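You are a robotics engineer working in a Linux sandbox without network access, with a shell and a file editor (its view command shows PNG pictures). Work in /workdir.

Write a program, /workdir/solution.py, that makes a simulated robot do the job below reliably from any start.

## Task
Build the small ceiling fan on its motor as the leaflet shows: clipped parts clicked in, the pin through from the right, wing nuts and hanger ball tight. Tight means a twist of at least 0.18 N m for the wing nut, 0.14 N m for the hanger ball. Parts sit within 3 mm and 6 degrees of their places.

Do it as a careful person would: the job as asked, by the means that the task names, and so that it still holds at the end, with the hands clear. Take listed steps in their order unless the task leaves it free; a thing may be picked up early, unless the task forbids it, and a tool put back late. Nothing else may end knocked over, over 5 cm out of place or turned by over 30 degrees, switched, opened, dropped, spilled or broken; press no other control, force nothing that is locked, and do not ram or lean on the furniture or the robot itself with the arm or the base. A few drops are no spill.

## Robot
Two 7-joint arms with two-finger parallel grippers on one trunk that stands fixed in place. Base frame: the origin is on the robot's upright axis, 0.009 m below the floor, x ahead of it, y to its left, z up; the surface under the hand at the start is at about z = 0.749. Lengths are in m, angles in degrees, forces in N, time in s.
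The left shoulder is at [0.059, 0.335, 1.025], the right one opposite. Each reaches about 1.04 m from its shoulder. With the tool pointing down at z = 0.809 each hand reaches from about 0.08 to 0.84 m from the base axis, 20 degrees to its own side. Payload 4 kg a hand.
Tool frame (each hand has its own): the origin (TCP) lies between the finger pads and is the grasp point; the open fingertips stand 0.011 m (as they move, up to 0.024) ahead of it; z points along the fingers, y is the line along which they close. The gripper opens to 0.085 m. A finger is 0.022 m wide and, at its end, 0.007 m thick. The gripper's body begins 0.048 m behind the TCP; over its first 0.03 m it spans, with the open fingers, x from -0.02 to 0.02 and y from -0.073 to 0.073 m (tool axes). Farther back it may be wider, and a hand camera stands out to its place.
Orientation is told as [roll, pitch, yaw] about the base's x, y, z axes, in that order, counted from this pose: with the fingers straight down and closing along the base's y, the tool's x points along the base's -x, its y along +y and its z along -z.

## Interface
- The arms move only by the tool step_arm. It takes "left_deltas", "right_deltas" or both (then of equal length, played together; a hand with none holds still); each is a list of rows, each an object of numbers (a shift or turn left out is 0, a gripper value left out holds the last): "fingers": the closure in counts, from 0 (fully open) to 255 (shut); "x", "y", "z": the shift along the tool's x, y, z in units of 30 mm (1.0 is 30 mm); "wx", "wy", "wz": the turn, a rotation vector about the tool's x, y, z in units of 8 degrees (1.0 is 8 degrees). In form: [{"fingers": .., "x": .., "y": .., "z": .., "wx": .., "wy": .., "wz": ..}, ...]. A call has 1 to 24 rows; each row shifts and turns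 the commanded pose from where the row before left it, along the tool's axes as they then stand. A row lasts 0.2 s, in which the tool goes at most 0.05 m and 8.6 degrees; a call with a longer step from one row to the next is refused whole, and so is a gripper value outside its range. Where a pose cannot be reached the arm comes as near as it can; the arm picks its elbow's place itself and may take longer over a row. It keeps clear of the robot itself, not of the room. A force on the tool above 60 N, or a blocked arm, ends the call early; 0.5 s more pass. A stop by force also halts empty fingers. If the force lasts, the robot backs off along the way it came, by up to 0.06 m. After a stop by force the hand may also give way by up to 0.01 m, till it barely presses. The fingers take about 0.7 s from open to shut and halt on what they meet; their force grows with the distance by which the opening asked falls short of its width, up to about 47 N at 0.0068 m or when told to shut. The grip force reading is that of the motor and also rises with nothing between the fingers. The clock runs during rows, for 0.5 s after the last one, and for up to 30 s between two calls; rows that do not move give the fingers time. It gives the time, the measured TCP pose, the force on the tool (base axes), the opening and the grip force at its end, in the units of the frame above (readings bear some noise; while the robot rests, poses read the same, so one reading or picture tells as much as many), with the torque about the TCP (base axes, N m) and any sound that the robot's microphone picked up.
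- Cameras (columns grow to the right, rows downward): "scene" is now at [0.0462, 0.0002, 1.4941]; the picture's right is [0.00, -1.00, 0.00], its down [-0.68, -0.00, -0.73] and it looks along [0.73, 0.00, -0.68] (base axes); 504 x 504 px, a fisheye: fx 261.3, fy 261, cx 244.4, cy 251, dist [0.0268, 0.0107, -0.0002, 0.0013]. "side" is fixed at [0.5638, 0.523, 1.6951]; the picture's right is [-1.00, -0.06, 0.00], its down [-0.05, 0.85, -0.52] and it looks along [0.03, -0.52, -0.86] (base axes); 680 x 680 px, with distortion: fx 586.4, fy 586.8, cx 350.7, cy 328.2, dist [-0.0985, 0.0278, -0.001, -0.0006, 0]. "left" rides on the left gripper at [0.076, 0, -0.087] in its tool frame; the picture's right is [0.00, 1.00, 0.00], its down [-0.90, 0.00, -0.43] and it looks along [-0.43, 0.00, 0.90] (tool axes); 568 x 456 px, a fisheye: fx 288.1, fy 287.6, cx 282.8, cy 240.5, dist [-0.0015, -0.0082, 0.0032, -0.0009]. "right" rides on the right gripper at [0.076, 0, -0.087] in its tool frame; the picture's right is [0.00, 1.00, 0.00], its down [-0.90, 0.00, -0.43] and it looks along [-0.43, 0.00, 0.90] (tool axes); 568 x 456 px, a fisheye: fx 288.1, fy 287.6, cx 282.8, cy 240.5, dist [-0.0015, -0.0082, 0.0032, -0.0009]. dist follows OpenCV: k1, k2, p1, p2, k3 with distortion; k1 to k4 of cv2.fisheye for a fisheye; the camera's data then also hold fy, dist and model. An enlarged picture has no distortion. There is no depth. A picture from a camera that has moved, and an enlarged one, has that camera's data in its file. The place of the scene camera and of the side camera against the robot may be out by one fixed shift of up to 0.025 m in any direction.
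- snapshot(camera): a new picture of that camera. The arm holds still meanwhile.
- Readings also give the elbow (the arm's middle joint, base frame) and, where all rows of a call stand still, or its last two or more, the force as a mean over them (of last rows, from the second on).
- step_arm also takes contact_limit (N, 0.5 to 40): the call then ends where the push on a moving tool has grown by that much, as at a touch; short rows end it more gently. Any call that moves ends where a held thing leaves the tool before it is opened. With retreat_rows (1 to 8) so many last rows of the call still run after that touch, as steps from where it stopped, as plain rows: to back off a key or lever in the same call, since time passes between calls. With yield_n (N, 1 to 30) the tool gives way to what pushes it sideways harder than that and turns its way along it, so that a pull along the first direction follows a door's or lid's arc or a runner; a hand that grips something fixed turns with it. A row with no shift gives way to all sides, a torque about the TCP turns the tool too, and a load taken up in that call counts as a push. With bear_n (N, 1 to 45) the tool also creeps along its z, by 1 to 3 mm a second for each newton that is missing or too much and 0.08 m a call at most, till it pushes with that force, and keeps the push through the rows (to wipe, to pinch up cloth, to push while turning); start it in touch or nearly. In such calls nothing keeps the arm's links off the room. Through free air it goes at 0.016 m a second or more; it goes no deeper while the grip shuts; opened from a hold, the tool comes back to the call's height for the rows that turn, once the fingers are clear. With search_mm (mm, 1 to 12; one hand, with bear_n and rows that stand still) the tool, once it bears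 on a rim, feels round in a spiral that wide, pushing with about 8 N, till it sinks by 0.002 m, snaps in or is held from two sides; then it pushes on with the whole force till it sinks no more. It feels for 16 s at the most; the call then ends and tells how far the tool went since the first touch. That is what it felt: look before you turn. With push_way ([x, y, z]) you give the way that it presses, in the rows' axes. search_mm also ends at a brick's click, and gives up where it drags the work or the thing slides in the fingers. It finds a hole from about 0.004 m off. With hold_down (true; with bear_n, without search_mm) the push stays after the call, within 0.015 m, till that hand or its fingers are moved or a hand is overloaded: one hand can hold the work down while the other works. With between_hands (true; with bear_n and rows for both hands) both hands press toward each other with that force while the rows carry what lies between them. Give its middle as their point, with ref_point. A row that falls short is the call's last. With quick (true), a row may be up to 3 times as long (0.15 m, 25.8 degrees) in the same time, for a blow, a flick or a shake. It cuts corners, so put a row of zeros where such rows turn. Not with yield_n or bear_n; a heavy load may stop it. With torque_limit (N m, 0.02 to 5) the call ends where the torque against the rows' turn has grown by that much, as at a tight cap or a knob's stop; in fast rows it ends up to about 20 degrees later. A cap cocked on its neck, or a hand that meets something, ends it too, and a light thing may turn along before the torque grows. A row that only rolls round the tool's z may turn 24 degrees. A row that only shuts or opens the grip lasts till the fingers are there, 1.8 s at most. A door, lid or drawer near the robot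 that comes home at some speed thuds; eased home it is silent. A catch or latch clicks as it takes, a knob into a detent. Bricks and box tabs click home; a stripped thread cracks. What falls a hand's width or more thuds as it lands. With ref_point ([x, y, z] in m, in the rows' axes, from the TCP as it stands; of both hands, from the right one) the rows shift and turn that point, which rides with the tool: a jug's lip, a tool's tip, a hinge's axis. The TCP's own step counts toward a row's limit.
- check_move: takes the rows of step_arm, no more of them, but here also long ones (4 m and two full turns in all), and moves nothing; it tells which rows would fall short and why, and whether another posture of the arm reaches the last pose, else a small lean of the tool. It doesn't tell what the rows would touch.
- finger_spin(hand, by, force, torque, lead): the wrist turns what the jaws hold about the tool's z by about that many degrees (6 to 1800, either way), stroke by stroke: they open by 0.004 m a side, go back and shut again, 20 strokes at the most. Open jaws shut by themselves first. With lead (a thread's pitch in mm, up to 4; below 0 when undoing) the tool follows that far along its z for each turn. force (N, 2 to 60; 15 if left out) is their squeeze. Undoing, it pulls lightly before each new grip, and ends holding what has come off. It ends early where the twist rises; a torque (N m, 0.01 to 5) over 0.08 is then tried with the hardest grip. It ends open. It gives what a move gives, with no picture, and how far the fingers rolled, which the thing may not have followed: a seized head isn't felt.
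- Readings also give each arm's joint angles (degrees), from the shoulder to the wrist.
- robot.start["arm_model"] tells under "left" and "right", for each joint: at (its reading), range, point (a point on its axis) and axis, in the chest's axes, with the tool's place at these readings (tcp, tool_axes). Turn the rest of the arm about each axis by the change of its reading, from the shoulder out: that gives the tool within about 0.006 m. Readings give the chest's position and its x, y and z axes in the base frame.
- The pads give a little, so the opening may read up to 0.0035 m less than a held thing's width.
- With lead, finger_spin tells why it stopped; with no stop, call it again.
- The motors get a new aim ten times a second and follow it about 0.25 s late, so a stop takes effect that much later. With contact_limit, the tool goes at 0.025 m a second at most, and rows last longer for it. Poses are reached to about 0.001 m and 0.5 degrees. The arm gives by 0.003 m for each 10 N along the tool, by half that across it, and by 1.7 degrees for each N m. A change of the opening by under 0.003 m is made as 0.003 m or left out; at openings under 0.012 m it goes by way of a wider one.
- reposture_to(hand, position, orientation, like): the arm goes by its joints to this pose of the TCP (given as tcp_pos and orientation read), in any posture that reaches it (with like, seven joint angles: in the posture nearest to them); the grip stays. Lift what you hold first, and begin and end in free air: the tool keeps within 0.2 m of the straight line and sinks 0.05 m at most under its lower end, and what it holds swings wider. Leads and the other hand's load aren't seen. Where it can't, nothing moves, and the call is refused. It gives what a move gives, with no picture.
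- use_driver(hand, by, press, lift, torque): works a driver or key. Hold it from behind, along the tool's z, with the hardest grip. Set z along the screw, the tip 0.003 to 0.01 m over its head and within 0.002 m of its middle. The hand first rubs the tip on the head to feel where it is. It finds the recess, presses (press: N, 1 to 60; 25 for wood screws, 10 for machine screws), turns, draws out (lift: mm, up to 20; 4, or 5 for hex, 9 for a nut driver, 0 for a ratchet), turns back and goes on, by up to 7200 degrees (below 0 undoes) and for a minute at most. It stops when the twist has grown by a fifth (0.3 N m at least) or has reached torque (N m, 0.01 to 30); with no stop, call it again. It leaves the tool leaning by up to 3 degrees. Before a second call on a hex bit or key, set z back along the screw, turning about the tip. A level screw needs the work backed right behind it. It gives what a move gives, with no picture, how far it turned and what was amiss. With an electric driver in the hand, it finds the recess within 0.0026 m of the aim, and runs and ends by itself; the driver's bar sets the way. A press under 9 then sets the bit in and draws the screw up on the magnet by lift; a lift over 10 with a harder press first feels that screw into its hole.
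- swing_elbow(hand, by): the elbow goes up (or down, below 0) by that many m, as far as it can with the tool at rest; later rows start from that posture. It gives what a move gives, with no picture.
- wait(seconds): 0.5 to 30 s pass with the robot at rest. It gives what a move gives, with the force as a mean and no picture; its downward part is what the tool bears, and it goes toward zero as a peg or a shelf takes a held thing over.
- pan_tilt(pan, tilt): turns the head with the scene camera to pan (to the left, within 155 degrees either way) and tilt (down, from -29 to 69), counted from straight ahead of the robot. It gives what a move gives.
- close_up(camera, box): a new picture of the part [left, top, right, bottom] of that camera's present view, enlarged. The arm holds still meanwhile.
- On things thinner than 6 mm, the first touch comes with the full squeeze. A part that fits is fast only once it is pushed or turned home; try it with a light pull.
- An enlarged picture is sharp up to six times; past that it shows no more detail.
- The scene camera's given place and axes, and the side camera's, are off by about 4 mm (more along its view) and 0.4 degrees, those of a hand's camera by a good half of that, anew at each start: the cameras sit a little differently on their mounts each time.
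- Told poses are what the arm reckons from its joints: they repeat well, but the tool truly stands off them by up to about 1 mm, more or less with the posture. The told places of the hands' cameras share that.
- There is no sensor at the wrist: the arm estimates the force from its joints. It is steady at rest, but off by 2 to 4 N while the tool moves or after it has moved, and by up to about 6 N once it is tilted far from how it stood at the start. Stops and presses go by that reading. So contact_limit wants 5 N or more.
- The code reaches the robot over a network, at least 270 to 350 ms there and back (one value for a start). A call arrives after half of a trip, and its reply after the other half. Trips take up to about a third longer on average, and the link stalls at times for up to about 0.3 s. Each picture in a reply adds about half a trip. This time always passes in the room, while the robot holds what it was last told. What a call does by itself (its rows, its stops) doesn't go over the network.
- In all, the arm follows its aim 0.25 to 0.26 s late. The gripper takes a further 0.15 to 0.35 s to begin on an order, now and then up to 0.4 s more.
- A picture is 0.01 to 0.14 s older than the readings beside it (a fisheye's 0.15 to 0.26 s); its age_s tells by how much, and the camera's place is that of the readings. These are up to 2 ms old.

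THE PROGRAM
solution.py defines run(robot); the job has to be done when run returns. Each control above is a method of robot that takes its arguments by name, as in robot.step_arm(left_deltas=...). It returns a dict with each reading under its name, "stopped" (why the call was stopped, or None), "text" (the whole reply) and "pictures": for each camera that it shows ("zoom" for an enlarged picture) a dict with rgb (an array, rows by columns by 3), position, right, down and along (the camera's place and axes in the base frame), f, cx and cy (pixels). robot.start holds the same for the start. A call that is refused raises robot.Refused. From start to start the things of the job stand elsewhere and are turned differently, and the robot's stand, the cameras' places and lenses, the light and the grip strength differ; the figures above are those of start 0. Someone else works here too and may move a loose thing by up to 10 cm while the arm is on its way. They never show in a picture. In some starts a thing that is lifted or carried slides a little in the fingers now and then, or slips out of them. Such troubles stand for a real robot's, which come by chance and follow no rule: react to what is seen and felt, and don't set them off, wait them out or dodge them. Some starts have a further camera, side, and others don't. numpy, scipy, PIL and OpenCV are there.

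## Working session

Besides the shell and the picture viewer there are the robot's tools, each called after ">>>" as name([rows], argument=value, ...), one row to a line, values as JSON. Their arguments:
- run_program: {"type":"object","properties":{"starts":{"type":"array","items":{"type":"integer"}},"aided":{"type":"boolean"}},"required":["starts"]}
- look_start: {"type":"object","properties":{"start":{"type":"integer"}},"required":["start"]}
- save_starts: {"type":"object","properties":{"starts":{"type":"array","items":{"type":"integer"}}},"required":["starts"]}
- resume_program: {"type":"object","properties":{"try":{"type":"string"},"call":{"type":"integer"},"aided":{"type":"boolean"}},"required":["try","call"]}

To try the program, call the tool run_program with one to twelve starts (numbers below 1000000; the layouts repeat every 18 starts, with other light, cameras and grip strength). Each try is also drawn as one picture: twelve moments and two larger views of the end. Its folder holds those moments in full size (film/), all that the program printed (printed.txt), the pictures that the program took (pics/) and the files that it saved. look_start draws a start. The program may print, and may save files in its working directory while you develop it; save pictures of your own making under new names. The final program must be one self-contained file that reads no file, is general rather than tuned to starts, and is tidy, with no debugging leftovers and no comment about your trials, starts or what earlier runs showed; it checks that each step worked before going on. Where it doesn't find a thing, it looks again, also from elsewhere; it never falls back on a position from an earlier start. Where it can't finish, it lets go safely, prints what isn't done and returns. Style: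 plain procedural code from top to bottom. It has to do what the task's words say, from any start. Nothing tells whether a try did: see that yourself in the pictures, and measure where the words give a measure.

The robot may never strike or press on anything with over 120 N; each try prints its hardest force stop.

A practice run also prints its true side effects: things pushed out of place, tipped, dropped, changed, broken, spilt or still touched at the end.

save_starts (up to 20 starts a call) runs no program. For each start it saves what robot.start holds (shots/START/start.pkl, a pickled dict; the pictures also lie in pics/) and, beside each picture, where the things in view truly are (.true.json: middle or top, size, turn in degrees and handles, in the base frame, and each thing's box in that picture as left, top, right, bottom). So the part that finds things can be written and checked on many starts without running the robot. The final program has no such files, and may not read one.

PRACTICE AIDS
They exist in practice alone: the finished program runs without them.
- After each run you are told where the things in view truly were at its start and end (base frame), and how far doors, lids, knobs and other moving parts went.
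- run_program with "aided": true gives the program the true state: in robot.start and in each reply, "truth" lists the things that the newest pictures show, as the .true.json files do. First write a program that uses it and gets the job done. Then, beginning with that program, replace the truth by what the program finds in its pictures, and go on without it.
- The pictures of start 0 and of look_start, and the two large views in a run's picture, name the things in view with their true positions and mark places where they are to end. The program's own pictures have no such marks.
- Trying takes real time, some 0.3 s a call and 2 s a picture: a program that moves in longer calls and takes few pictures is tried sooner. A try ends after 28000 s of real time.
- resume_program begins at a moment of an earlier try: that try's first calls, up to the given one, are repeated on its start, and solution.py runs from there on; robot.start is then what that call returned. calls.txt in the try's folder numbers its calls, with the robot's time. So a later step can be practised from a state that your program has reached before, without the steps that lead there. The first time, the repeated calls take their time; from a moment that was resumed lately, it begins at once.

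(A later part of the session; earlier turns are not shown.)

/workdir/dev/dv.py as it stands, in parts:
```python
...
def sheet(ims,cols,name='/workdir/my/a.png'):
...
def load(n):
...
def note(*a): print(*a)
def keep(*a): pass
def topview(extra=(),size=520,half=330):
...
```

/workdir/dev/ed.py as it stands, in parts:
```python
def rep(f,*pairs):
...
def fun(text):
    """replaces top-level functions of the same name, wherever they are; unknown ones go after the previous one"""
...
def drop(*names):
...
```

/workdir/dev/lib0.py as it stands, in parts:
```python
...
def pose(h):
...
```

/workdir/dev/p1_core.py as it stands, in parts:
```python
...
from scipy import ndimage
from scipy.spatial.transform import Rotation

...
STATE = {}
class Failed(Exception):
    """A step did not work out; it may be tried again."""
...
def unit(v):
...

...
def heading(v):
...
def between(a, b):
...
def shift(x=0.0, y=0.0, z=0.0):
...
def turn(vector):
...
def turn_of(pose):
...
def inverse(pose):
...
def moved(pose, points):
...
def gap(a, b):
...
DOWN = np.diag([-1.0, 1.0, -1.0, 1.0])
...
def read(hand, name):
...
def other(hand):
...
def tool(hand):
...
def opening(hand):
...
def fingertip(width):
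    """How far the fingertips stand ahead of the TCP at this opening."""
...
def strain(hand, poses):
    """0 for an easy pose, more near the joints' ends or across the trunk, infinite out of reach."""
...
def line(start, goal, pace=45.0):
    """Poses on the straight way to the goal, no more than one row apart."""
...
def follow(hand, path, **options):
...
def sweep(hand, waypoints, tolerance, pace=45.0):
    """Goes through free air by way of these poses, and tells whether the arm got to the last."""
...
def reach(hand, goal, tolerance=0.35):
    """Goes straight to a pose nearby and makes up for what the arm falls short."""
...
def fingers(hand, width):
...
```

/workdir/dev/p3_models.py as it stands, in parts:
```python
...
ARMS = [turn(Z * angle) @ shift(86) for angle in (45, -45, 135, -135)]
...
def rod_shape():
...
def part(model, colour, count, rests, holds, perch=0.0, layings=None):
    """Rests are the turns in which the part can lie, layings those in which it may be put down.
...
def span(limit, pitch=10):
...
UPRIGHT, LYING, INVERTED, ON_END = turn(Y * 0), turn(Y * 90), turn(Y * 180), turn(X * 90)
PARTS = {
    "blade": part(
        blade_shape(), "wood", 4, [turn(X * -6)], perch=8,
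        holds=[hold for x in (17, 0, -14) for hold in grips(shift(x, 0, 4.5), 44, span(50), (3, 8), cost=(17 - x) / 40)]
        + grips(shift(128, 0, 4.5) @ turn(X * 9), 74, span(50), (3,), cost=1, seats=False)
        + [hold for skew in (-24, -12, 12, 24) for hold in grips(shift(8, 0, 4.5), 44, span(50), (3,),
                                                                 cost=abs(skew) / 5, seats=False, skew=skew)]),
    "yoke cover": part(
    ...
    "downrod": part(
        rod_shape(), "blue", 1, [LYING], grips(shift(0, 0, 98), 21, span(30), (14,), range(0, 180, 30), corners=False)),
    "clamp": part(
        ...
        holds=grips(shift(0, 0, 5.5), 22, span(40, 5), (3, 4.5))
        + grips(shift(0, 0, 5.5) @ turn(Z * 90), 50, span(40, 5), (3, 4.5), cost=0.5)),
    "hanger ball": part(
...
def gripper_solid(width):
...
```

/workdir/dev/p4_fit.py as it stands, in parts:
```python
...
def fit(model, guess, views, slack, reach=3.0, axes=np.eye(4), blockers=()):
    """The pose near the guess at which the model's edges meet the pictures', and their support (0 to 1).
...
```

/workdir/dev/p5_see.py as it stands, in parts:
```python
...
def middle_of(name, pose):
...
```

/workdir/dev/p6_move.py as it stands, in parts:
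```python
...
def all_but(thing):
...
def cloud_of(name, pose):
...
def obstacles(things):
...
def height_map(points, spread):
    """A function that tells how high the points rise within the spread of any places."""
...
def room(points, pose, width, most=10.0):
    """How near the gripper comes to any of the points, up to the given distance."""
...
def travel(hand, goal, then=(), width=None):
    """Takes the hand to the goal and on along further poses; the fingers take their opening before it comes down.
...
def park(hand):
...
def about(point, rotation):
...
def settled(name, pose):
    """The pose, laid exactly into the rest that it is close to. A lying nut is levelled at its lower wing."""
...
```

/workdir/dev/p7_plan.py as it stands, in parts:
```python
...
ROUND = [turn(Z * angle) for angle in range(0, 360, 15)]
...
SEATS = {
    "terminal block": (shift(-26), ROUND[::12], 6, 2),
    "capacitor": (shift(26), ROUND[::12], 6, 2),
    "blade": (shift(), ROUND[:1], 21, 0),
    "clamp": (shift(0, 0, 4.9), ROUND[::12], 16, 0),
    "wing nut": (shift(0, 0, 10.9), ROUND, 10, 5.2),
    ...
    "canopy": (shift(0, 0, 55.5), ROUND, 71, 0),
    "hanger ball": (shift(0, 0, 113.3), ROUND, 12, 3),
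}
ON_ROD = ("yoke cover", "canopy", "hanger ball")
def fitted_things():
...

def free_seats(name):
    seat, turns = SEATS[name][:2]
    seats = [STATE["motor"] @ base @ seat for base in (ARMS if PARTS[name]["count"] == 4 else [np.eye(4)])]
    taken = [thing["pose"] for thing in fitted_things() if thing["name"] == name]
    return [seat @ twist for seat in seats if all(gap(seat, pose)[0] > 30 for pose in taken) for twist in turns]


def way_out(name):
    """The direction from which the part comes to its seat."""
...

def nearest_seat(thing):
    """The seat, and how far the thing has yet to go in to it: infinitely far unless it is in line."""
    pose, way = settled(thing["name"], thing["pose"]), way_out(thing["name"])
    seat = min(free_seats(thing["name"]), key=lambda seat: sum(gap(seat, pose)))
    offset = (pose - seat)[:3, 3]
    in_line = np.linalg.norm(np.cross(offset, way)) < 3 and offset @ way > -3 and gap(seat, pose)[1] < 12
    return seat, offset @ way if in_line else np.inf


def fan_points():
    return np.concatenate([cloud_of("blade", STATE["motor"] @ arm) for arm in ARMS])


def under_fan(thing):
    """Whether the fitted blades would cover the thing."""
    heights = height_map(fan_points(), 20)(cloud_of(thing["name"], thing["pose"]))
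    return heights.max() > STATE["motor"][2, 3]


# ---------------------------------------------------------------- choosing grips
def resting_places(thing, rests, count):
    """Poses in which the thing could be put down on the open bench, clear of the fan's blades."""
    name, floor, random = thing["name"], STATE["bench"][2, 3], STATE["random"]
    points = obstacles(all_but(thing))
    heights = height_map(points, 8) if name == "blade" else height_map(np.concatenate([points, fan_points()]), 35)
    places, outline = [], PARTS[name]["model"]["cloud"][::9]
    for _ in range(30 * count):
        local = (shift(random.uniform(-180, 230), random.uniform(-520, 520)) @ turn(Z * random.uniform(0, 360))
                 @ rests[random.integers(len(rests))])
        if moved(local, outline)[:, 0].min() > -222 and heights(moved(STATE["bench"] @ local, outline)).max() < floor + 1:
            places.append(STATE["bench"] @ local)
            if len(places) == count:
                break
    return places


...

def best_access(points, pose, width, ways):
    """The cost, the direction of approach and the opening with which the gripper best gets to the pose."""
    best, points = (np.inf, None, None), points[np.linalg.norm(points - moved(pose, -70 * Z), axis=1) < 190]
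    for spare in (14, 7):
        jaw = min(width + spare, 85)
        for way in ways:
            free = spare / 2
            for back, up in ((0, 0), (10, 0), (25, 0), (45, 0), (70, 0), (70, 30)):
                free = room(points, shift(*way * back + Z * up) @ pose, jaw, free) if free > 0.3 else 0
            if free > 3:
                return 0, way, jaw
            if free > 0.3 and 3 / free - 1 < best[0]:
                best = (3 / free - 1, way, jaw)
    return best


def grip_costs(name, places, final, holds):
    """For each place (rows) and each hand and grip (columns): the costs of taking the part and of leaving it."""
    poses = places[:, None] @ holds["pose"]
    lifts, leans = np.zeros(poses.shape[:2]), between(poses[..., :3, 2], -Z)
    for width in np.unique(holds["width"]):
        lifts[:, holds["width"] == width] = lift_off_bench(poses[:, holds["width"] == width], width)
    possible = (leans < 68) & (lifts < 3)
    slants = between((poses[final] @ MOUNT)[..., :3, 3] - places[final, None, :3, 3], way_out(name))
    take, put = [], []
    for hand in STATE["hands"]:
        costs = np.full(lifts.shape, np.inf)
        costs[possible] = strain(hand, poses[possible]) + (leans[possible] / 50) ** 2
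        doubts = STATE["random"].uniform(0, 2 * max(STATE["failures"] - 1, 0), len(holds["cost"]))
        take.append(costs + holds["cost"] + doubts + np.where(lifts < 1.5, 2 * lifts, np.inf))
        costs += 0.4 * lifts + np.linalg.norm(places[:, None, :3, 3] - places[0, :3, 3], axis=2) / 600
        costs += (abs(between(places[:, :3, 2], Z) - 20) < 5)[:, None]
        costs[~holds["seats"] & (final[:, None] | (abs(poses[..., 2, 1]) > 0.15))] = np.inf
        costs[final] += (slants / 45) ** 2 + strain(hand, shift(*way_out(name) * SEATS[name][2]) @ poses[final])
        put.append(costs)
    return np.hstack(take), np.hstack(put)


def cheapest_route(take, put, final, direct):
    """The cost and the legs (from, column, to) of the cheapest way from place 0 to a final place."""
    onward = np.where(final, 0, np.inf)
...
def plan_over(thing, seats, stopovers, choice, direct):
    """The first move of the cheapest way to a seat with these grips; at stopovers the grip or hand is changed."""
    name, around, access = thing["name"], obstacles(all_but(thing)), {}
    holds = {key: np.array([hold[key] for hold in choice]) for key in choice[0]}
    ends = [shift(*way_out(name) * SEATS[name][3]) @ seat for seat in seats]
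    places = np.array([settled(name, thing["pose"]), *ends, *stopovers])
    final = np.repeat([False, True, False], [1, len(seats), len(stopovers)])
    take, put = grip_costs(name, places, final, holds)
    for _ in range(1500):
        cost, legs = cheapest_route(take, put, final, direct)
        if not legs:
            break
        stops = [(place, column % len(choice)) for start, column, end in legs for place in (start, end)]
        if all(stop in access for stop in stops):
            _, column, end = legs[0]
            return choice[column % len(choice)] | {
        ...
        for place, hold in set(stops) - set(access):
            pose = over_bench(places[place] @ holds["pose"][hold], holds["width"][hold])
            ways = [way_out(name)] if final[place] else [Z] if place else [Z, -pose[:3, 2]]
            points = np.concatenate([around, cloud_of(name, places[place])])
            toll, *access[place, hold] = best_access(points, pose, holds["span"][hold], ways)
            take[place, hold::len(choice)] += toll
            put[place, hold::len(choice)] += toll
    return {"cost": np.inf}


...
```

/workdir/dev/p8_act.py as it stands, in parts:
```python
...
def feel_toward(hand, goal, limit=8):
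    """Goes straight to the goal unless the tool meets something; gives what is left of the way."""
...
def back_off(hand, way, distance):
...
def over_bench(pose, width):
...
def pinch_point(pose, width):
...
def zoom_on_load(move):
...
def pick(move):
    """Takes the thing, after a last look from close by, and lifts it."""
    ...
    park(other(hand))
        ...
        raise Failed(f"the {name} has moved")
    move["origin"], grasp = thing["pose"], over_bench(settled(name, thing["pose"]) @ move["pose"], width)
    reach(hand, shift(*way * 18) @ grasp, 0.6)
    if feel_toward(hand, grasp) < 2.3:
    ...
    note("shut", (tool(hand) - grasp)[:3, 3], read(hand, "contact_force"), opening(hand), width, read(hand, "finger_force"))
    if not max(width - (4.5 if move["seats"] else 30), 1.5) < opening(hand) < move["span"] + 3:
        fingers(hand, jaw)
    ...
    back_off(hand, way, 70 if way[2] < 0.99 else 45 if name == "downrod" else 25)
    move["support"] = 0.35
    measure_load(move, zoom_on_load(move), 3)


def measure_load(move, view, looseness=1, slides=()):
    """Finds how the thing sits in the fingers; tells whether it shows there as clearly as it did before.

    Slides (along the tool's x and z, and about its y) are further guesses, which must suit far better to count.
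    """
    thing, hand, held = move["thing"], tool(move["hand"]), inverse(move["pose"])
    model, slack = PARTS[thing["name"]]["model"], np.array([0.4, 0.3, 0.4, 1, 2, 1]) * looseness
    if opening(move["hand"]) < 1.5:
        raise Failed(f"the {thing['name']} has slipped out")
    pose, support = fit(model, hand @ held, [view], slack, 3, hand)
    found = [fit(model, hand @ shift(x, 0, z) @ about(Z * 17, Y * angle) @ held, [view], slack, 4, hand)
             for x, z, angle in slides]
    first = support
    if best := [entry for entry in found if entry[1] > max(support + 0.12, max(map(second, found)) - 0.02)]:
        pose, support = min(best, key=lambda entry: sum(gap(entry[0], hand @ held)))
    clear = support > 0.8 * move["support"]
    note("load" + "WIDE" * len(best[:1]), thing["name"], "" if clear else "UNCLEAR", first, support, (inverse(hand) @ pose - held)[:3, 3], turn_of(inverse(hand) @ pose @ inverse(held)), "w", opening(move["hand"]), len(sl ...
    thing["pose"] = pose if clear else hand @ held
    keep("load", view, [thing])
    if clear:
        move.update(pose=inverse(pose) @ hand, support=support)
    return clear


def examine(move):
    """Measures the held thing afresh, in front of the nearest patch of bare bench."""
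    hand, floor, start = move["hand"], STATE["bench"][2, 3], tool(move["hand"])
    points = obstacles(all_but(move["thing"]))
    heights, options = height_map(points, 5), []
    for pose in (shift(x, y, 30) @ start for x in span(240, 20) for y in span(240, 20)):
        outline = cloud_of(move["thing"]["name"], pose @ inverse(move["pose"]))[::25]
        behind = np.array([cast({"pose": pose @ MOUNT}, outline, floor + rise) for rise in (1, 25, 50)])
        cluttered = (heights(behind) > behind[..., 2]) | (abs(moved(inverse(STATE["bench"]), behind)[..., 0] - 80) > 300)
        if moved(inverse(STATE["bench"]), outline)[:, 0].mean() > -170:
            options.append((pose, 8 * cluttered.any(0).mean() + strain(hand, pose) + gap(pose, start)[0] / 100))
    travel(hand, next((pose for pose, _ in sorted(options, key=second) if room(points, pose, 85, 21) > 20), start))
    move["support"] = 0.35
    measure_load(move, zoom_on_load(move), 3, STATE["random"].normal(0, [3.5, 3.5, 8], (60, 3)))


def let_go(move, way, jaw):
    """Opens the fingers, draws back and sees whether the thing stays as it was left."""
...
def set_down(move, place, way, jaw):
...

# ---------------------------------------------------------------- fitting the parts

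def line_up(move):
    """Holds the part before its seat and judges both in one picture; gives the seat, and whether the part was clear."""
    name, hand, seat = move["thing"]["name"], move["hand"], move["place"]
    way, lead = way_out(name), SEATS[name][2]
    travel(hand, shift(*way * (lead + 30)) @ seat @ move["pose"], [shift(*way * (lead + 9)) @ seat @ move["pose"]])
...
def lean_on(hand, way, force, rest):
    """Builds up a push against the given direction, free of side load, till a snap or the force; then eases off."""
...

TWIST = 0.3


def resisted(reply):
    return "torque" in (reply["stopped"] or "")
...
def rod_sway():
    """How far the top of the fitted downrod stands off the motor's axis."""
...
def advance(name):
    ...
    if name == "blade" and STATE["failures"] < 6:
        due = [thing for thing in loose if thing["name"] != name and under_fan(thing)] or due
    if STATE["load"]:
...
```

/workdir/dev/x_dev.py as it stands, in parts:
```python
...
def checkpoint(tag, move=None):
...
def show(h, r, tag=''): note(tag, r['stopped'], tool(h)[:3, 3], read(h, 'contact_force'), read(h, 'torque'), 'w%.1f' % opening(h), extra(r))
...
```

```bash
cd /workdir; mkdir -p bak/026; cp dev/p*.py bak/026/; cat dev/ed.py
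./P <<'E'
from ed import *
rep('p1','from scipy.spatial.transform','from scipy.spatial import KDTree\nfrom scipy.spatial.transform')
fun('''
def grips(anchor, width, leans, depths, spins=(0,), cost=0.0, seats=True, corners=True):
    """Grips that close along the anchor's y, leaning about it, with the fingertips so deep past it.

    With corners, the anchor may also lie near a corner of the pads. Only grips that seat may fit the part.
    """
    return [{"pose": turn(Z * spin) @ anchor @ turn(Y * lean) @ turn(Z * flip) @ DOWN
             @ shift(side * (11 - depth), 0, depth - fingertip(width)),
             "width": width, "seats": seats, "cost": cost + 7 / depth + 0.3 * abs(side)}
            for spin in spins for lean in leans for flip in (0, 180) for depth in depths
            for side in ((0, -1, 1) if corners else (0,))]
''')
rep('p3','''cost=1, seats=False)
        + [hold for skew in (-24, -12, 12, 24) for hold in grips(shift(8, 0, 4.5), 44, span(50), (3,),
                                                                 cost=abs(skew) / 5, seats=False, skew=skew)]),''','''cost=4, seats=False)),''',
'''rod_shape(), "blue", 1, [LYING], grips(shift(0, 0, 98), 21, span(30), (14,), range(0, 180, 30), corners=False)),''',
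'''rod_shape(), "blue", 1, [LYING @ turn(Z * roll) for roll in (0, 90, 45, 135)],
        grips(shift(0, 0, 98), 21, span(30), (14,), range(0, 180, 30), corners=False)
        + grips(shift(0, 0, 90), 21, (-55, -40, 40, 55), (6,), range(0, 180, 10), cost=1)),''',
'''span(40, 5), (3, 4.5), cost=0.5)''','''span(40, 5), (3, 4.5), cost=1)''')
fun('''
def under_fan(thing, seats):
    """Whether blades on these seats would cover the thing."""
    heights = height_map(np.concatenate([cloud_of("blade", seat) for seat in seats]), 20)
    return heights(cloud_of(thing["name"], thing["pose"])).max() > STATE["motor"][2, 3]


def makeshift_grips(name, pose):
    """Grips from all sides on a small part just as it lies. The more askew they meet it, the more they cost."""
    holds = []
    for spin in np.arange(0, 180, 15) + heading(pose[:3, np.abs(pose[2, :3]).argmin()]):
        frame = inverse(pose) @ shift(*middle_of(name, pose)) @ turn(Z * spin)
        points = cloud_of(name, inverse(frame))
        patches = [points[side * points[:, 1] > (side * points[:, 1]).max() - 0.7] for side in (1, -1)]
        a, b = (np.r_[patch[:, :2].mean(0), np.percentile(patch[:, 2], 70)] for patch in patches)
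        anchor, skew = frame @ shift(*(a + b)[:2] / 2, min(a[2], b[2])), np.hypot(*(a - b)[::2])
        holds += grips(anchor, round(np.ptp(points[:, 1])), span(65, 13), (3.5,), cost=1 + skew / 3, seats=False)
    return holds


def best_access(points, load, pose, width, ways):
    """The cost, the direction of approach and the opening with which the gripper best gets to the pose.

    The load, given as points, has to come out in that direction too, and then rise freely.
    """
    best, points = (np.inf, None, None), points[np.linalg.norm(points - moved(pose, -70 * Z), axis=1) < 190]
    for spare in (14, 7):
        jaw = min(width + spare, 85)
        for way in ways:
            free = spare / 2
            for offset in withdrawal(way):
                free = room(points, shift(*offset) @ pose, jaw, free) if free > 0.3 else 0
            if free > 0.3 and 3 / free - 1 < best[0] and comes_out(load, way):
                best = (max(3 / free - 1, 0), way, jaw)
                if free > 3:
                    return best
    return best
''')
E
sed -n '/^def best_access/,/^def grip_costs/p' dev/p7_plan.py | head -3
```

```text
def rep(f,*pairs):
    f='/workdir/dev/'+f; import glob; f=glob.glob(f+'*.py')[0]; s=open(f).read()
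    for a,b in zip(pairs[::2],pairs[1::2]):
        assert s.count(a)==1,(s.count(a),a)
        s=s.replace(a,b)
    open(f,'w').write(s)
def fun(text):
    """replaces top-level functions of the same name, wherever they are; unknown ones go after the previous one"""
    import re,glob
    prev=None
    for body in re.split(r'\n\n\n(?=def )',text.strip('\n')):
        name=re.match(r'def (\w+)',body).group(1)
        def find(n):
            for f in sorted(glob.glob('/workdir/dev/p[0-9]*.py')):
                s=open(f).read(); m=re.search(r'^def %s\(.*?(?=\n\n\n\S|\n*\Z)'%n,s,re.S|re.M)
                if m: return f,s,m
        r=find(name)
        if r: f,s,m=r; s=s[:m.start()]+body+s[m.end():]
        else: f,s,m=find(prev); s=s[:m.end()]+'\n\n\n'+body+s[m.end():]
        open(f,'w').write(s); prev=name
def drop(*names):
    import re,glob
    for n in names:
        for f in sorted(glob.glob('/workdir/dev/p[0-9]*.py')):
            s=open(f).read(); t=re.sub(r'\n\n\ndef %s\(.*?(?=\n\n\n\S|\n*\Z)'%n,'',s,flags=re.S)
            if t!=s: open(f,'w').write(t); break
        else: print('not found',n)
def best_access(points, load, pose, width, ways):
    """The cost, the direction of approach and the opening with which the gripper best gets to the pose.
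```

```bash
cd /workdir; ./P <<'E'
from ed import *
drop('under_fan','fan_points')
fun('''
def nearest_seat(thing):
    """The seat, and how far the thing has yet to go in to it: infinitely far unless it is in line."""
    pose, way = settled(thing["name"], thing["pose"]), way_out(thing["name"])
    seat = min(free_seats(thing["name"]), key=lambda seat: sum(gap(seat, pose)))
    offset = (pose - seat)[:3, 3]
    in_line = np.linalg.norm(np.cross(offset, way)) < 3 and offset @ way > -3 and gap(seat, pose)[1] < 12
    return seat, offset @ way if in_line else np.inf


def blade_points(seats):
    return np.concatenate([np.zeros((0, 3)), *(cloud_of("blade", seat) for seat in seats)])


def covered(thing, seats, margin=20):
    """Whether blades on these seats would stand over the thing."""
    points = cloud_of(thing["name"], thing["pose"])
    return np.any(height_map(blade_points(seats), margin)(points) > points[:, 2] + 15)
''')
fun('''
def best_access(points, pose, width, ways):
    """The cost, the direction of approach and the opening with which the gripper best gets to the pose."""
    best, points = (np.inf, None, None), points[np.linalg.norm(points - moved(pose, -70 * Z), axis=1) < 190]
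    for spare in (14, 7):
        jaw = min(width + spare, 85)
        for way in ways:
            free = spare / 2
            for back, up in ((0, 0), (10, 0), (25, 0), (45, 0), (70, 0), (55, 20), (55, 45)):
                free = room(points, shift(*way * back + Z * up) @ pose, jaw, free) if free > 0.3 else 0
            if free > 3:
                return 0, way, jaw
            if free > 0.3 and 3 / free - 1 < best[0]:
                best = (3 / free - 1, way, jaw)
    return best


def plan(thing, direct=True):
    """The next move for the thing: straight to its seat if that is easy, else by way of the open bench."""
    name, kind, pose = thing["name"], PARTS[thing["name"]], settled(thing["name"], thing["pose"])
    seats, rests = free_seats(name), kind["layings"]
    if name == "blade":
        if covered(thing, taken_seats(name), 5):
            return {"cost": np.inf}
        loose = [rival for rival in all_but(thing) if not rival["fitted"]]
        seats = [seat for seat in seats if not any(covered(rival, [seat]) for rival in loose)] or seats
    move = plan_over(thing, seats, [], kind["grips"], direct)
    if move["cost"] > 11:
        move = plan_over(thing, seats, resting_places(thing, rests, 300), kind["grips"], direct)
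    if move["cost"] > 20 and kind["radius"] < 30:
        as_it_lies = shift(*-pose[:2, 3], -cloud_of(name, pose)[:, 2].min()) @ pose
        rival = plan_over(thing, seats, resting_places(thing, [*rests, as_it_lies], 400),
                          kind["grips"] + makeshift_grips(name, pose), direct)
        move = min(move, rival, key=lambda move: move["cost"])
    note("plan", name, {key: move.get(key) for key in ("hand", "cost", "final", "seats", "width", "take", "put")})
    return move


def easiest(courses, costs, width, things):
    """The hand and the course of tool poses that suit best, among those that leave the gripper room."""
    costs = np.array([strain(hand, courses).mean(1) + costs + gap(tool(hand), courses[0, 0])[0] / 1000
                      for hand in STATE["hands"]])
    costs += STATE["random"].uniform(0, 0.5 * STATE["failures"], costs.shape)
    points = obstacles(things)
    points = points[np.linalg.norm(points - courses[..., :3, 3].mean((0, 1)), axis=1) < 250]
    for index in np.argsort(costs, None)[:np.isfinite(costs).sum()]:
        course = courses[index % len(courses)]
        if all(room(points, pose, width, 3) > 2 for pose in course):
            note("easiest", STATE["hands"][index // len(courses)], costs.flat[index], between(course[0, :3, 2], -Z))
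            return STATE["hands"][index // len(courses)], course
    raise Failed("no hand gets there")


def touches(face, leans):
    """Tool poses in which the shut fingertips touch a face (a pose with z out of its middle), flat or by an edge."""
    return np.array([face @ spin @ turn(Y * lean) @ DOWN @ shift(aside, 0, -fingertip(0)) for spin in ROUND
                     for lean in leans for aside in ([10.5 * np.sign(lean)] if lean else [0, 3, -3])])


def trail(name, pose, point, pull):
    """The poses that a part goes through while this point of it is drawn across the bench."""
    poses, count = [], int(np.linalg.norm(pull) / 5)
    for share in np.arange(count) / count:
        lever = (point + pull * share - middle_of(name, pose)) * [1, 1, 0]
        spin = np.cross(lever, pull / count) / (lever @ lever + (0.42 * PARTS[name]["radius"]) ** 2)
        pose = shift(*pull / count) @ about(point + pull * share, np.degrees(spin)) @ pose
        poses.append(pose)
    return poses


def plan_drag(thing):
    """A hand and a course on which its shut fingertips draw the thing to where it is easier to take."""
    name, start, random, floor = thing["name"], thing["pose"], STATE["random"], STATE["bench"][2, 3]
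    pose, options = settled(name, start), []
    cloud, around = cloud_of(name, pose), KDTree(obstacles(all_but(thing)))
    for _ in range(500):
        spot = cloud[random.integers(len(cloud), size=2)].mean(0)
        nearby = cloud[np.linalg.norm((cloud - spot)[:, :2], axis=1) < 5]
        spot[2] = nearby[:, 2].max(initial=floor)
        pull = moved(turn(Z * random.uniform(0, 360)), X * random.uniform(25, 130))
        poses = trail(name, pose, spot, pull)
        outlines = [cloud_of(name, later)[::5] for later in poses]
        if (len(nearby) < 20 or moved(inverse(STATE["bench"]), outlines[-1])[:, 0].min() < -222
                or any(around.query(outline + Z, distance_upper_bound=2.5)[0].min() < 2.5 for outline in outlines[1:])):
            continue
        tips = touches(shift(*spot), span(60, 15))
        stages = np.array([shift(0, 0, 30), *(shift(*pull * share) for share in np.linspace(0, 1, 6))])
        try:
            hand, course = easiest(stages @ tips[:, None], between(tips[:, :3, 2], -Z) / 30, 0, all_but(thing))
        except Failed:
            continue
        thing["pose"] = poses[-1]
        options.append(((hand, course, poses[-1]), min(plan(thing)["cost"], 99) + np.linalg.norm(pull) / 30))
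        thing["pose"] = start
        if len(options) == 25:
            break
    if not options:
        raise Failed(f"the {name} can be neither taken nor drawn out")
    return min(options, key=second)[0]
''')
rep('p7','''def free_seats(name):
    seat, turns = SEATS[name][:2]
    seats = [STATE["motor"] @ base @ seat for base in (ARMS if PARTS[name]["count"] == 4 else [np.eye(4)])]
    taken = [thing["pose"] for thing in fitted_things() if thing["name"] == name]
    return [seat @ twist for seat in seats if all(gap(seat, pose)[0] > 30 for pose in taken) for twist in turns]''',
'''def taken_seats(name):
    return [thing["pose"] for thing in fitted_things() if thing["name"] == name]


def free_seats(name):
    (seat, turns), taken = SEATS[name][:2], taken_seats(name)
    seats = [STATE["motor"] @ base @ seat for base in (ARMS if PARTS[name]["count"] == 4 else [np.eye(4)])]
    return [seat @ twist for seat in seats if all(gap(seat, pose)[0] > 30 for pose in taken) for twist in turns]''',
'''    heights = height_map(points, 8) if name == "blade" else height_map(np.concatenate([points, fan_points()]), 35)''',
'''    fan = blade_points(STATE["motor"] @ ARMS)
    heights = height_map(points, 8) if name == "blade" else height_map(np.concatenate([points, fan]), 35)''',
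'''[Z] if place else [Z, -pose[:3, 2]]''','''[Z] if place else [Z, -pose[:3, 2], unit(-pose[:3, 2] * [1, 1, 0.3])]''',
'''(shift(0, 0, 113.3), ROUND, 12, 3)''','''(shift(0, 0, 110.8), ROUND, 14.5, 5.5)''')
E
grep -n "^def " dev/p7_plan.py dev/p8_act.py | awk -F'[: (]' '{printf "%s:%s ",substr($1,5,2),$4}'
```

```text
p7:fitted_things p7:taken_seats p7:free_seats p7:way_out p7:nearest_seat p7:blade_points p7:covered p7:resting_places p7:makeshift_grips p7:lift_off_bench p7:best_access p7:grip_costs p7:cheapest_route p7:plan_over p7:plan p8:feel_toward p8:back_off p8:over_bench p8:pinch_point p8:frame_for p8:zoom_on_load p8:pick p8:measure_load p8:examine p8:let_go p8:set_down p8:put_back p8:line_up p8:mount p8:easiest p8:touches p8:trail p8:plan_drag p8:lean_on p8:push_home p8:click_in p8:push_through p8:screw_nut p8:resisted p8:screw_ball p8:rod_sway p8:carry p8:advance p8:prepare p8:undone p8:attempt p8:assemble p8:run 
```

```bash
cd /workdir; cat >> dev/ed.py <<'E'
def after(anchor,*names):
    """moves these functions behind the anchor function"""
    import re,glob
    get=lambda n:[m.group(0) for f in sorted(glob.glob('/workdir/dev/p[0-9]*.py')) if (m:=re.search(r'^def %s\(.*?(?=\n\n\n\S|\n*\Z)'%n,open(f).read(),re.S|re.M))][0]
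    text='\n\n\n'.join(map(get,(anchor,)+names)); drop(*names); fun(text)
E
./P <<'E'
from ed import *
after('plan','easiest','touches','trail','plan_drag'); after('lift_off_bench','over_bench'); after('turn','about'); after('push_through','resisted')
rep('p7','holds["span"][hold]','holds["width"][hold]')
rep('p8','''TWIST = 0.3


''','','''# ---------------------------------------------------------------- fitting the parts
''','''# ---------------------------------------------------------------- fitting the parts

TIGHT = 0.3  # N m, with room for the error of the torque reading
PECKS = [(0, 0), (1.5, 0), (-1.5, 0), (0, 1.5), (0, -1.5), (3, 0), (-3, 0)]

''','''move["span"] + 3''','width + 3',
'''    move["origin"], grasp = thing["pose"], over_bench(settled(name, thing["pose"]) @ move["pose"], width)
''','''    move["origin"] = thing["pose"] = settled(name, thing["pose"])
    grasp = over_bench(thing["pose"] @ move["pose"], width)
''','''    move["support"] = 0.35
    measure_load(move, zoom_on_load(move), 3, STATE["random"].normal(0, [3.5, 3.5, 8], (60, 3)))''',
'''    if not measure_load(move, zoom_on_load(move), 1.5, [(drop, angle) for drop in (1, 3, 5) for angle in span(42, 6)]):
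        raise Failed(f"the {move['thing']['name']} has shifted in the fingers")''')
fun('''
def measure_load(move, view, looseness=1, slides=()):
    """Finds how the thing sits in the fingers; tells whether it shows there as clearly as it did before.

    Where it does not, the slides are tried: so far down, and so much turned between the pads.
    """
    thing, hand, width = move["thing"], tool(move["hand"]), opening(move["hand"])
    model, slack = PARTS[thing["name"]]["model"], np.array([0.4, 0.3, 0.4, 1, 2, 1]) * looseness
    if width < 1.5:
        raise Failed(f"the {thing['name']} has slipped out")
    before = hand @ inverse(move["pose"])
    pose, support = fit(model, before, [view], slack, 3, hand)
    clear = support > 0.8 * move["support"] and gap(pose, before)[0] < 1.2 * looseness
    note("load", thing["name"], "" if clear else "UNCLEAR", move["support"], support, (pose - before)[:3, 3], turn_of(inverse(hand) @ pose @ move["pose"]), "w", width, len(slides))
    if slides and not clear:
        for drop, angle in slides:
            guess = shift(0, 0, -drop) @ about(pinch_point(hand, width), hand[:3, 1] * angle) @ before
            slid, merit = fit(model, guess, [view], slack, 3, hand)
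            pose, support = max((pose, support), (slid, merit - 0.02 - 0.002 * abs(angle)), key=second)
        clear = support > 0.72 * move["support"]
        note("WIDE", clear, support, (pose - before)[:3, 3], turn_of(inverse(hand) @ pose @ move["pose"]))
    thing["pose"] = pose if clear else before
    keep("load", view, [thing])
    if clear:
        move.update(pose=inverse(pose) @ hand, support=support)
    return clear


def put_back(move):
    """Returns what the hand holds to where it was taken from; if it is gone, it has to be looked for."""
    STATE["load"] = None
    fingers(move["hand"], 0)
    if opening(move["hand"]) < 1.5:
        STATE.update(things=all_but(move["thing"]), surveyed=False)
    else:
        STATE["load"] = move
        set_down(move, move["grasp"] @ inverse(move["pose"]), *move["take"])
        move["thing"]["sure"] = False


def drag(thing):
    """Draws a thing that cannot be taken across the bench, pressing on it lightly with the shut fingertips."""
    thing["sure"] = False
    hand, (above, start, *_, end), pose = plan_drag(thing)
    park(other(hand))
    travel(hand, above, width=0)
    reach(hand, shift(0, 0, 10) @ start, 1)
    press = shift(0, 0, feel_toward(hand, shift(0, 0, -3) @ start, 6) - 6)
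    show(hand, follow(hand, line(tool(hand), press @ start) + line(press @ start, press @ end, 5), contact_limit=25), "DRAG")
    thing.update(pose=pose, handled=True)
    back_off(hand, Z, 25)


def ease_in(hand, goal, way):
    """Pushes on gently to the goal's depth, letting the part lead sideways, while that gains; gives what is left."""
    left, before = feel_toward(hand, goal, 6), np.inf
    while 1 < left < before - 0.4:
        left, before = feel_toward(hand, shift(*-way * left) @ tool(hand)), left
    return left


def mount(move):
    """Puts the held part on its seat. Where it catches, it is tried a little to each side, then measured anew."""
    name, hand, STATE["heard"] = move["thing"]["name"], move["hand"], ""
    way, (lead, short) = way_out(name), SEATS[name][2:]
    for attempt in range(3):
        if attempt:
            examine(move)
        seat, clear = line_up(move)
        if not clear and not attempt:
            continue
        goal, left = shift(*way * short) @ seat @ move["pose"], lead - short - 2
        across = unit(np.cross(goal[:3, 1], way))
        for peck in np.array(PECKS) @ [across, np.cross(way, across)]:
            reach(hand, shift(*way * (left + 4) + peck + move.get("sway", 0)) @ goal)
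            left = ease_in(hand, shift(*peck) @ goal, way)
            if left < 3:
                return let_go(move, *move["put"])
            note("CAUGHT", name, peck, left)
        back_off(hand, way, lead - left + 10)
    raise Failed(f"the {name} does not go on")


def push_home(thing, face, leans, force):
    """Presses on a face of the part with the shut fingertips."""
    (seat, distance), way = nearest_seat(thing), way_out(thing["name"])
    poses = touches(seat @ face, leans)
    hand, (pose,) = easiest(poses[:, None], between(poses[:, :3, 2], -Z) ** 0.5 / 2, 0, all_but(thing))
    before = shift(*way * (distance + 7)) @ pose
    park(other(hand))
    travel(hand, shift(0, 0, 30) @ before, width=0)
    reach(hand, before, 0.5)
    rest = read(hand, "contact_force")
    feel_toward(hand, pose, 6)
    lean_on(hand, way, force, rest)
    sweep(hand, [before, shift(0, 0, 25) @ before], 8, 15)


def carry(thing, direct=True):
    """Takes the thing to its seat, or to a place from which it can get there."""
    move = plan(thing, direct)
    if np.isinf(move["cost"]):
        return drag(thing)
    if move["final"] and thing["name"] in ON_ROD:
        move["sway"] = rod_sway()
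    pick(move)
    checkpoint("picked " + thing["name"], move)
    thing["handled"] = True
    if move["final"]:
        mount(move)
    else:
        set_down(move, move["place"], *move["put"])
''')
after('line_up','ease_in')
rep('p8','move["origin"] = thing["pose"] = settled','thing["pose"] = settled','''    grasp = over_bench(thing["pose"] @ move["pose"], width)
''','''    move["grasp"] = grasp = over_bench(thing["pose"] @ move["pose"], width)
''','''        due = [thing for thing in loose if thing["name"] != name and under_fan(thing)] or due''',
'''        in_the_way = [thing for thing in loose if covered(thing, free_seats(name))]
        due = [thing for thing in in_the_way if thing["name"] != name] or in_the_way or due''')
s=open('p8_act.py').read().replace('TWIST','TIGHT'); open('p8_act.py','w').write(s)
E
cat > /tmp/b.py <<'E'
from dv import *
import dv
dv.note=lambda *a:None
ims=[]
for s,name in ((7,'wing nut'),(8,'blade'),(9,'blade'),(10,'pin'),(11,'blade')):
    f=sorted(glob.glob(f'/workdir/runs/026_start{s}/ck_*.pkl'),key=lambda f:int(f.split('_')[-2]))[-2 if s!=8 else -3]
    STATE.update(pickle.load(open(f,'rb'))[0]); STATE['failures']=0
    t=min((t for t in STATE['things'] if t['name']==name and not t['fitted']),key=lambda t:np.linalg.norm(middle_of(name,t['pose'])-STATE['motor'][:3,3])); t0=time.time()
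    m=plan(t); print(s,m['cost'],m.get('width'),m.get('take'),round(time.time()-t0))
    if np.isinf(m['cost']):
        try: h,c,p=plan_drag(t)
        except Failed as e: print(e); continue
        ex=[moved(p,PARTS[name]['model']['faces']),moved(c[1],gripper_solid(0)[:96])]; print('  drag',h,(c[-1]-c[1])[:3,3],between(c[1][:3,2],-Z),round(time.time()-t0)); ims.append(topview(ex,400)); t['pose']=p; print('  then',plan(t)['cost'])
    else: g=settled(name,t['pose'])@m['pose']; print('  lean',between(g[:3,2],-Z)); ims.append(topview([moved(g,gripper_solid(m['take'][1])[:64])],400,200))
sheet(ims,3)
E
./P /tmp/b.py
```

```text
7 inf None None 7
  drag right [-58.69  -9.54   0.  ] 0.0 189
  then 9.175179071632975
8 inf None None 0
  drag left [ 11.28 -29.91   0.  ] 59.99999999999999 2
  then inf
9 inf None None 0
  drag right [-33.67  27.4    0.  ] 14.999999999999996 13
  then 10.010212864177397
10 inf None None 18
  drag right [-28.12 -50.42   0.  ] 59.99999999999999 103
  then 3.3669655036626533
11 inf None None 0
  drag left [63.19 -5.51  0.  ] 0.0 9
  then 9.341055514414265
```

```bash
cd /workdir; wc -l dev/*.py; cat dev/build.sh
```

```text
    31 dev/b0.py
    88 dev/dv.py
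    27 dev/e1.py
    34 dev/e2.py
    40 dev/e3.py
    21 dev/e4.py
    32 dev/ed.py
    14 dev/g.py
    51 dev/lib0.py
    37 dev/m1.py
   246 dev/p1_core.py
    90 dev/p2_shapes.py
   170 dev/p3_models.py
   140 dev/p4_fit.py
   190 dev/p5_see.py
   283 dev/p6_move.py
   271 dev/p7_plan.py
   431 dev/p8_act.py
    13 dev/sheet.py
    26 dev/t_plan.py
     6 dev/t_survey.py
    10 dev/u.py
    64 dev/x_dev.py
    15 dev/x_util.py
  2330 total
#!/bin/bash
cd /workdir/dev; cat p[0-9]*.py "$@" > ../solution.py; python3 -m py_compile ../solution.py
```

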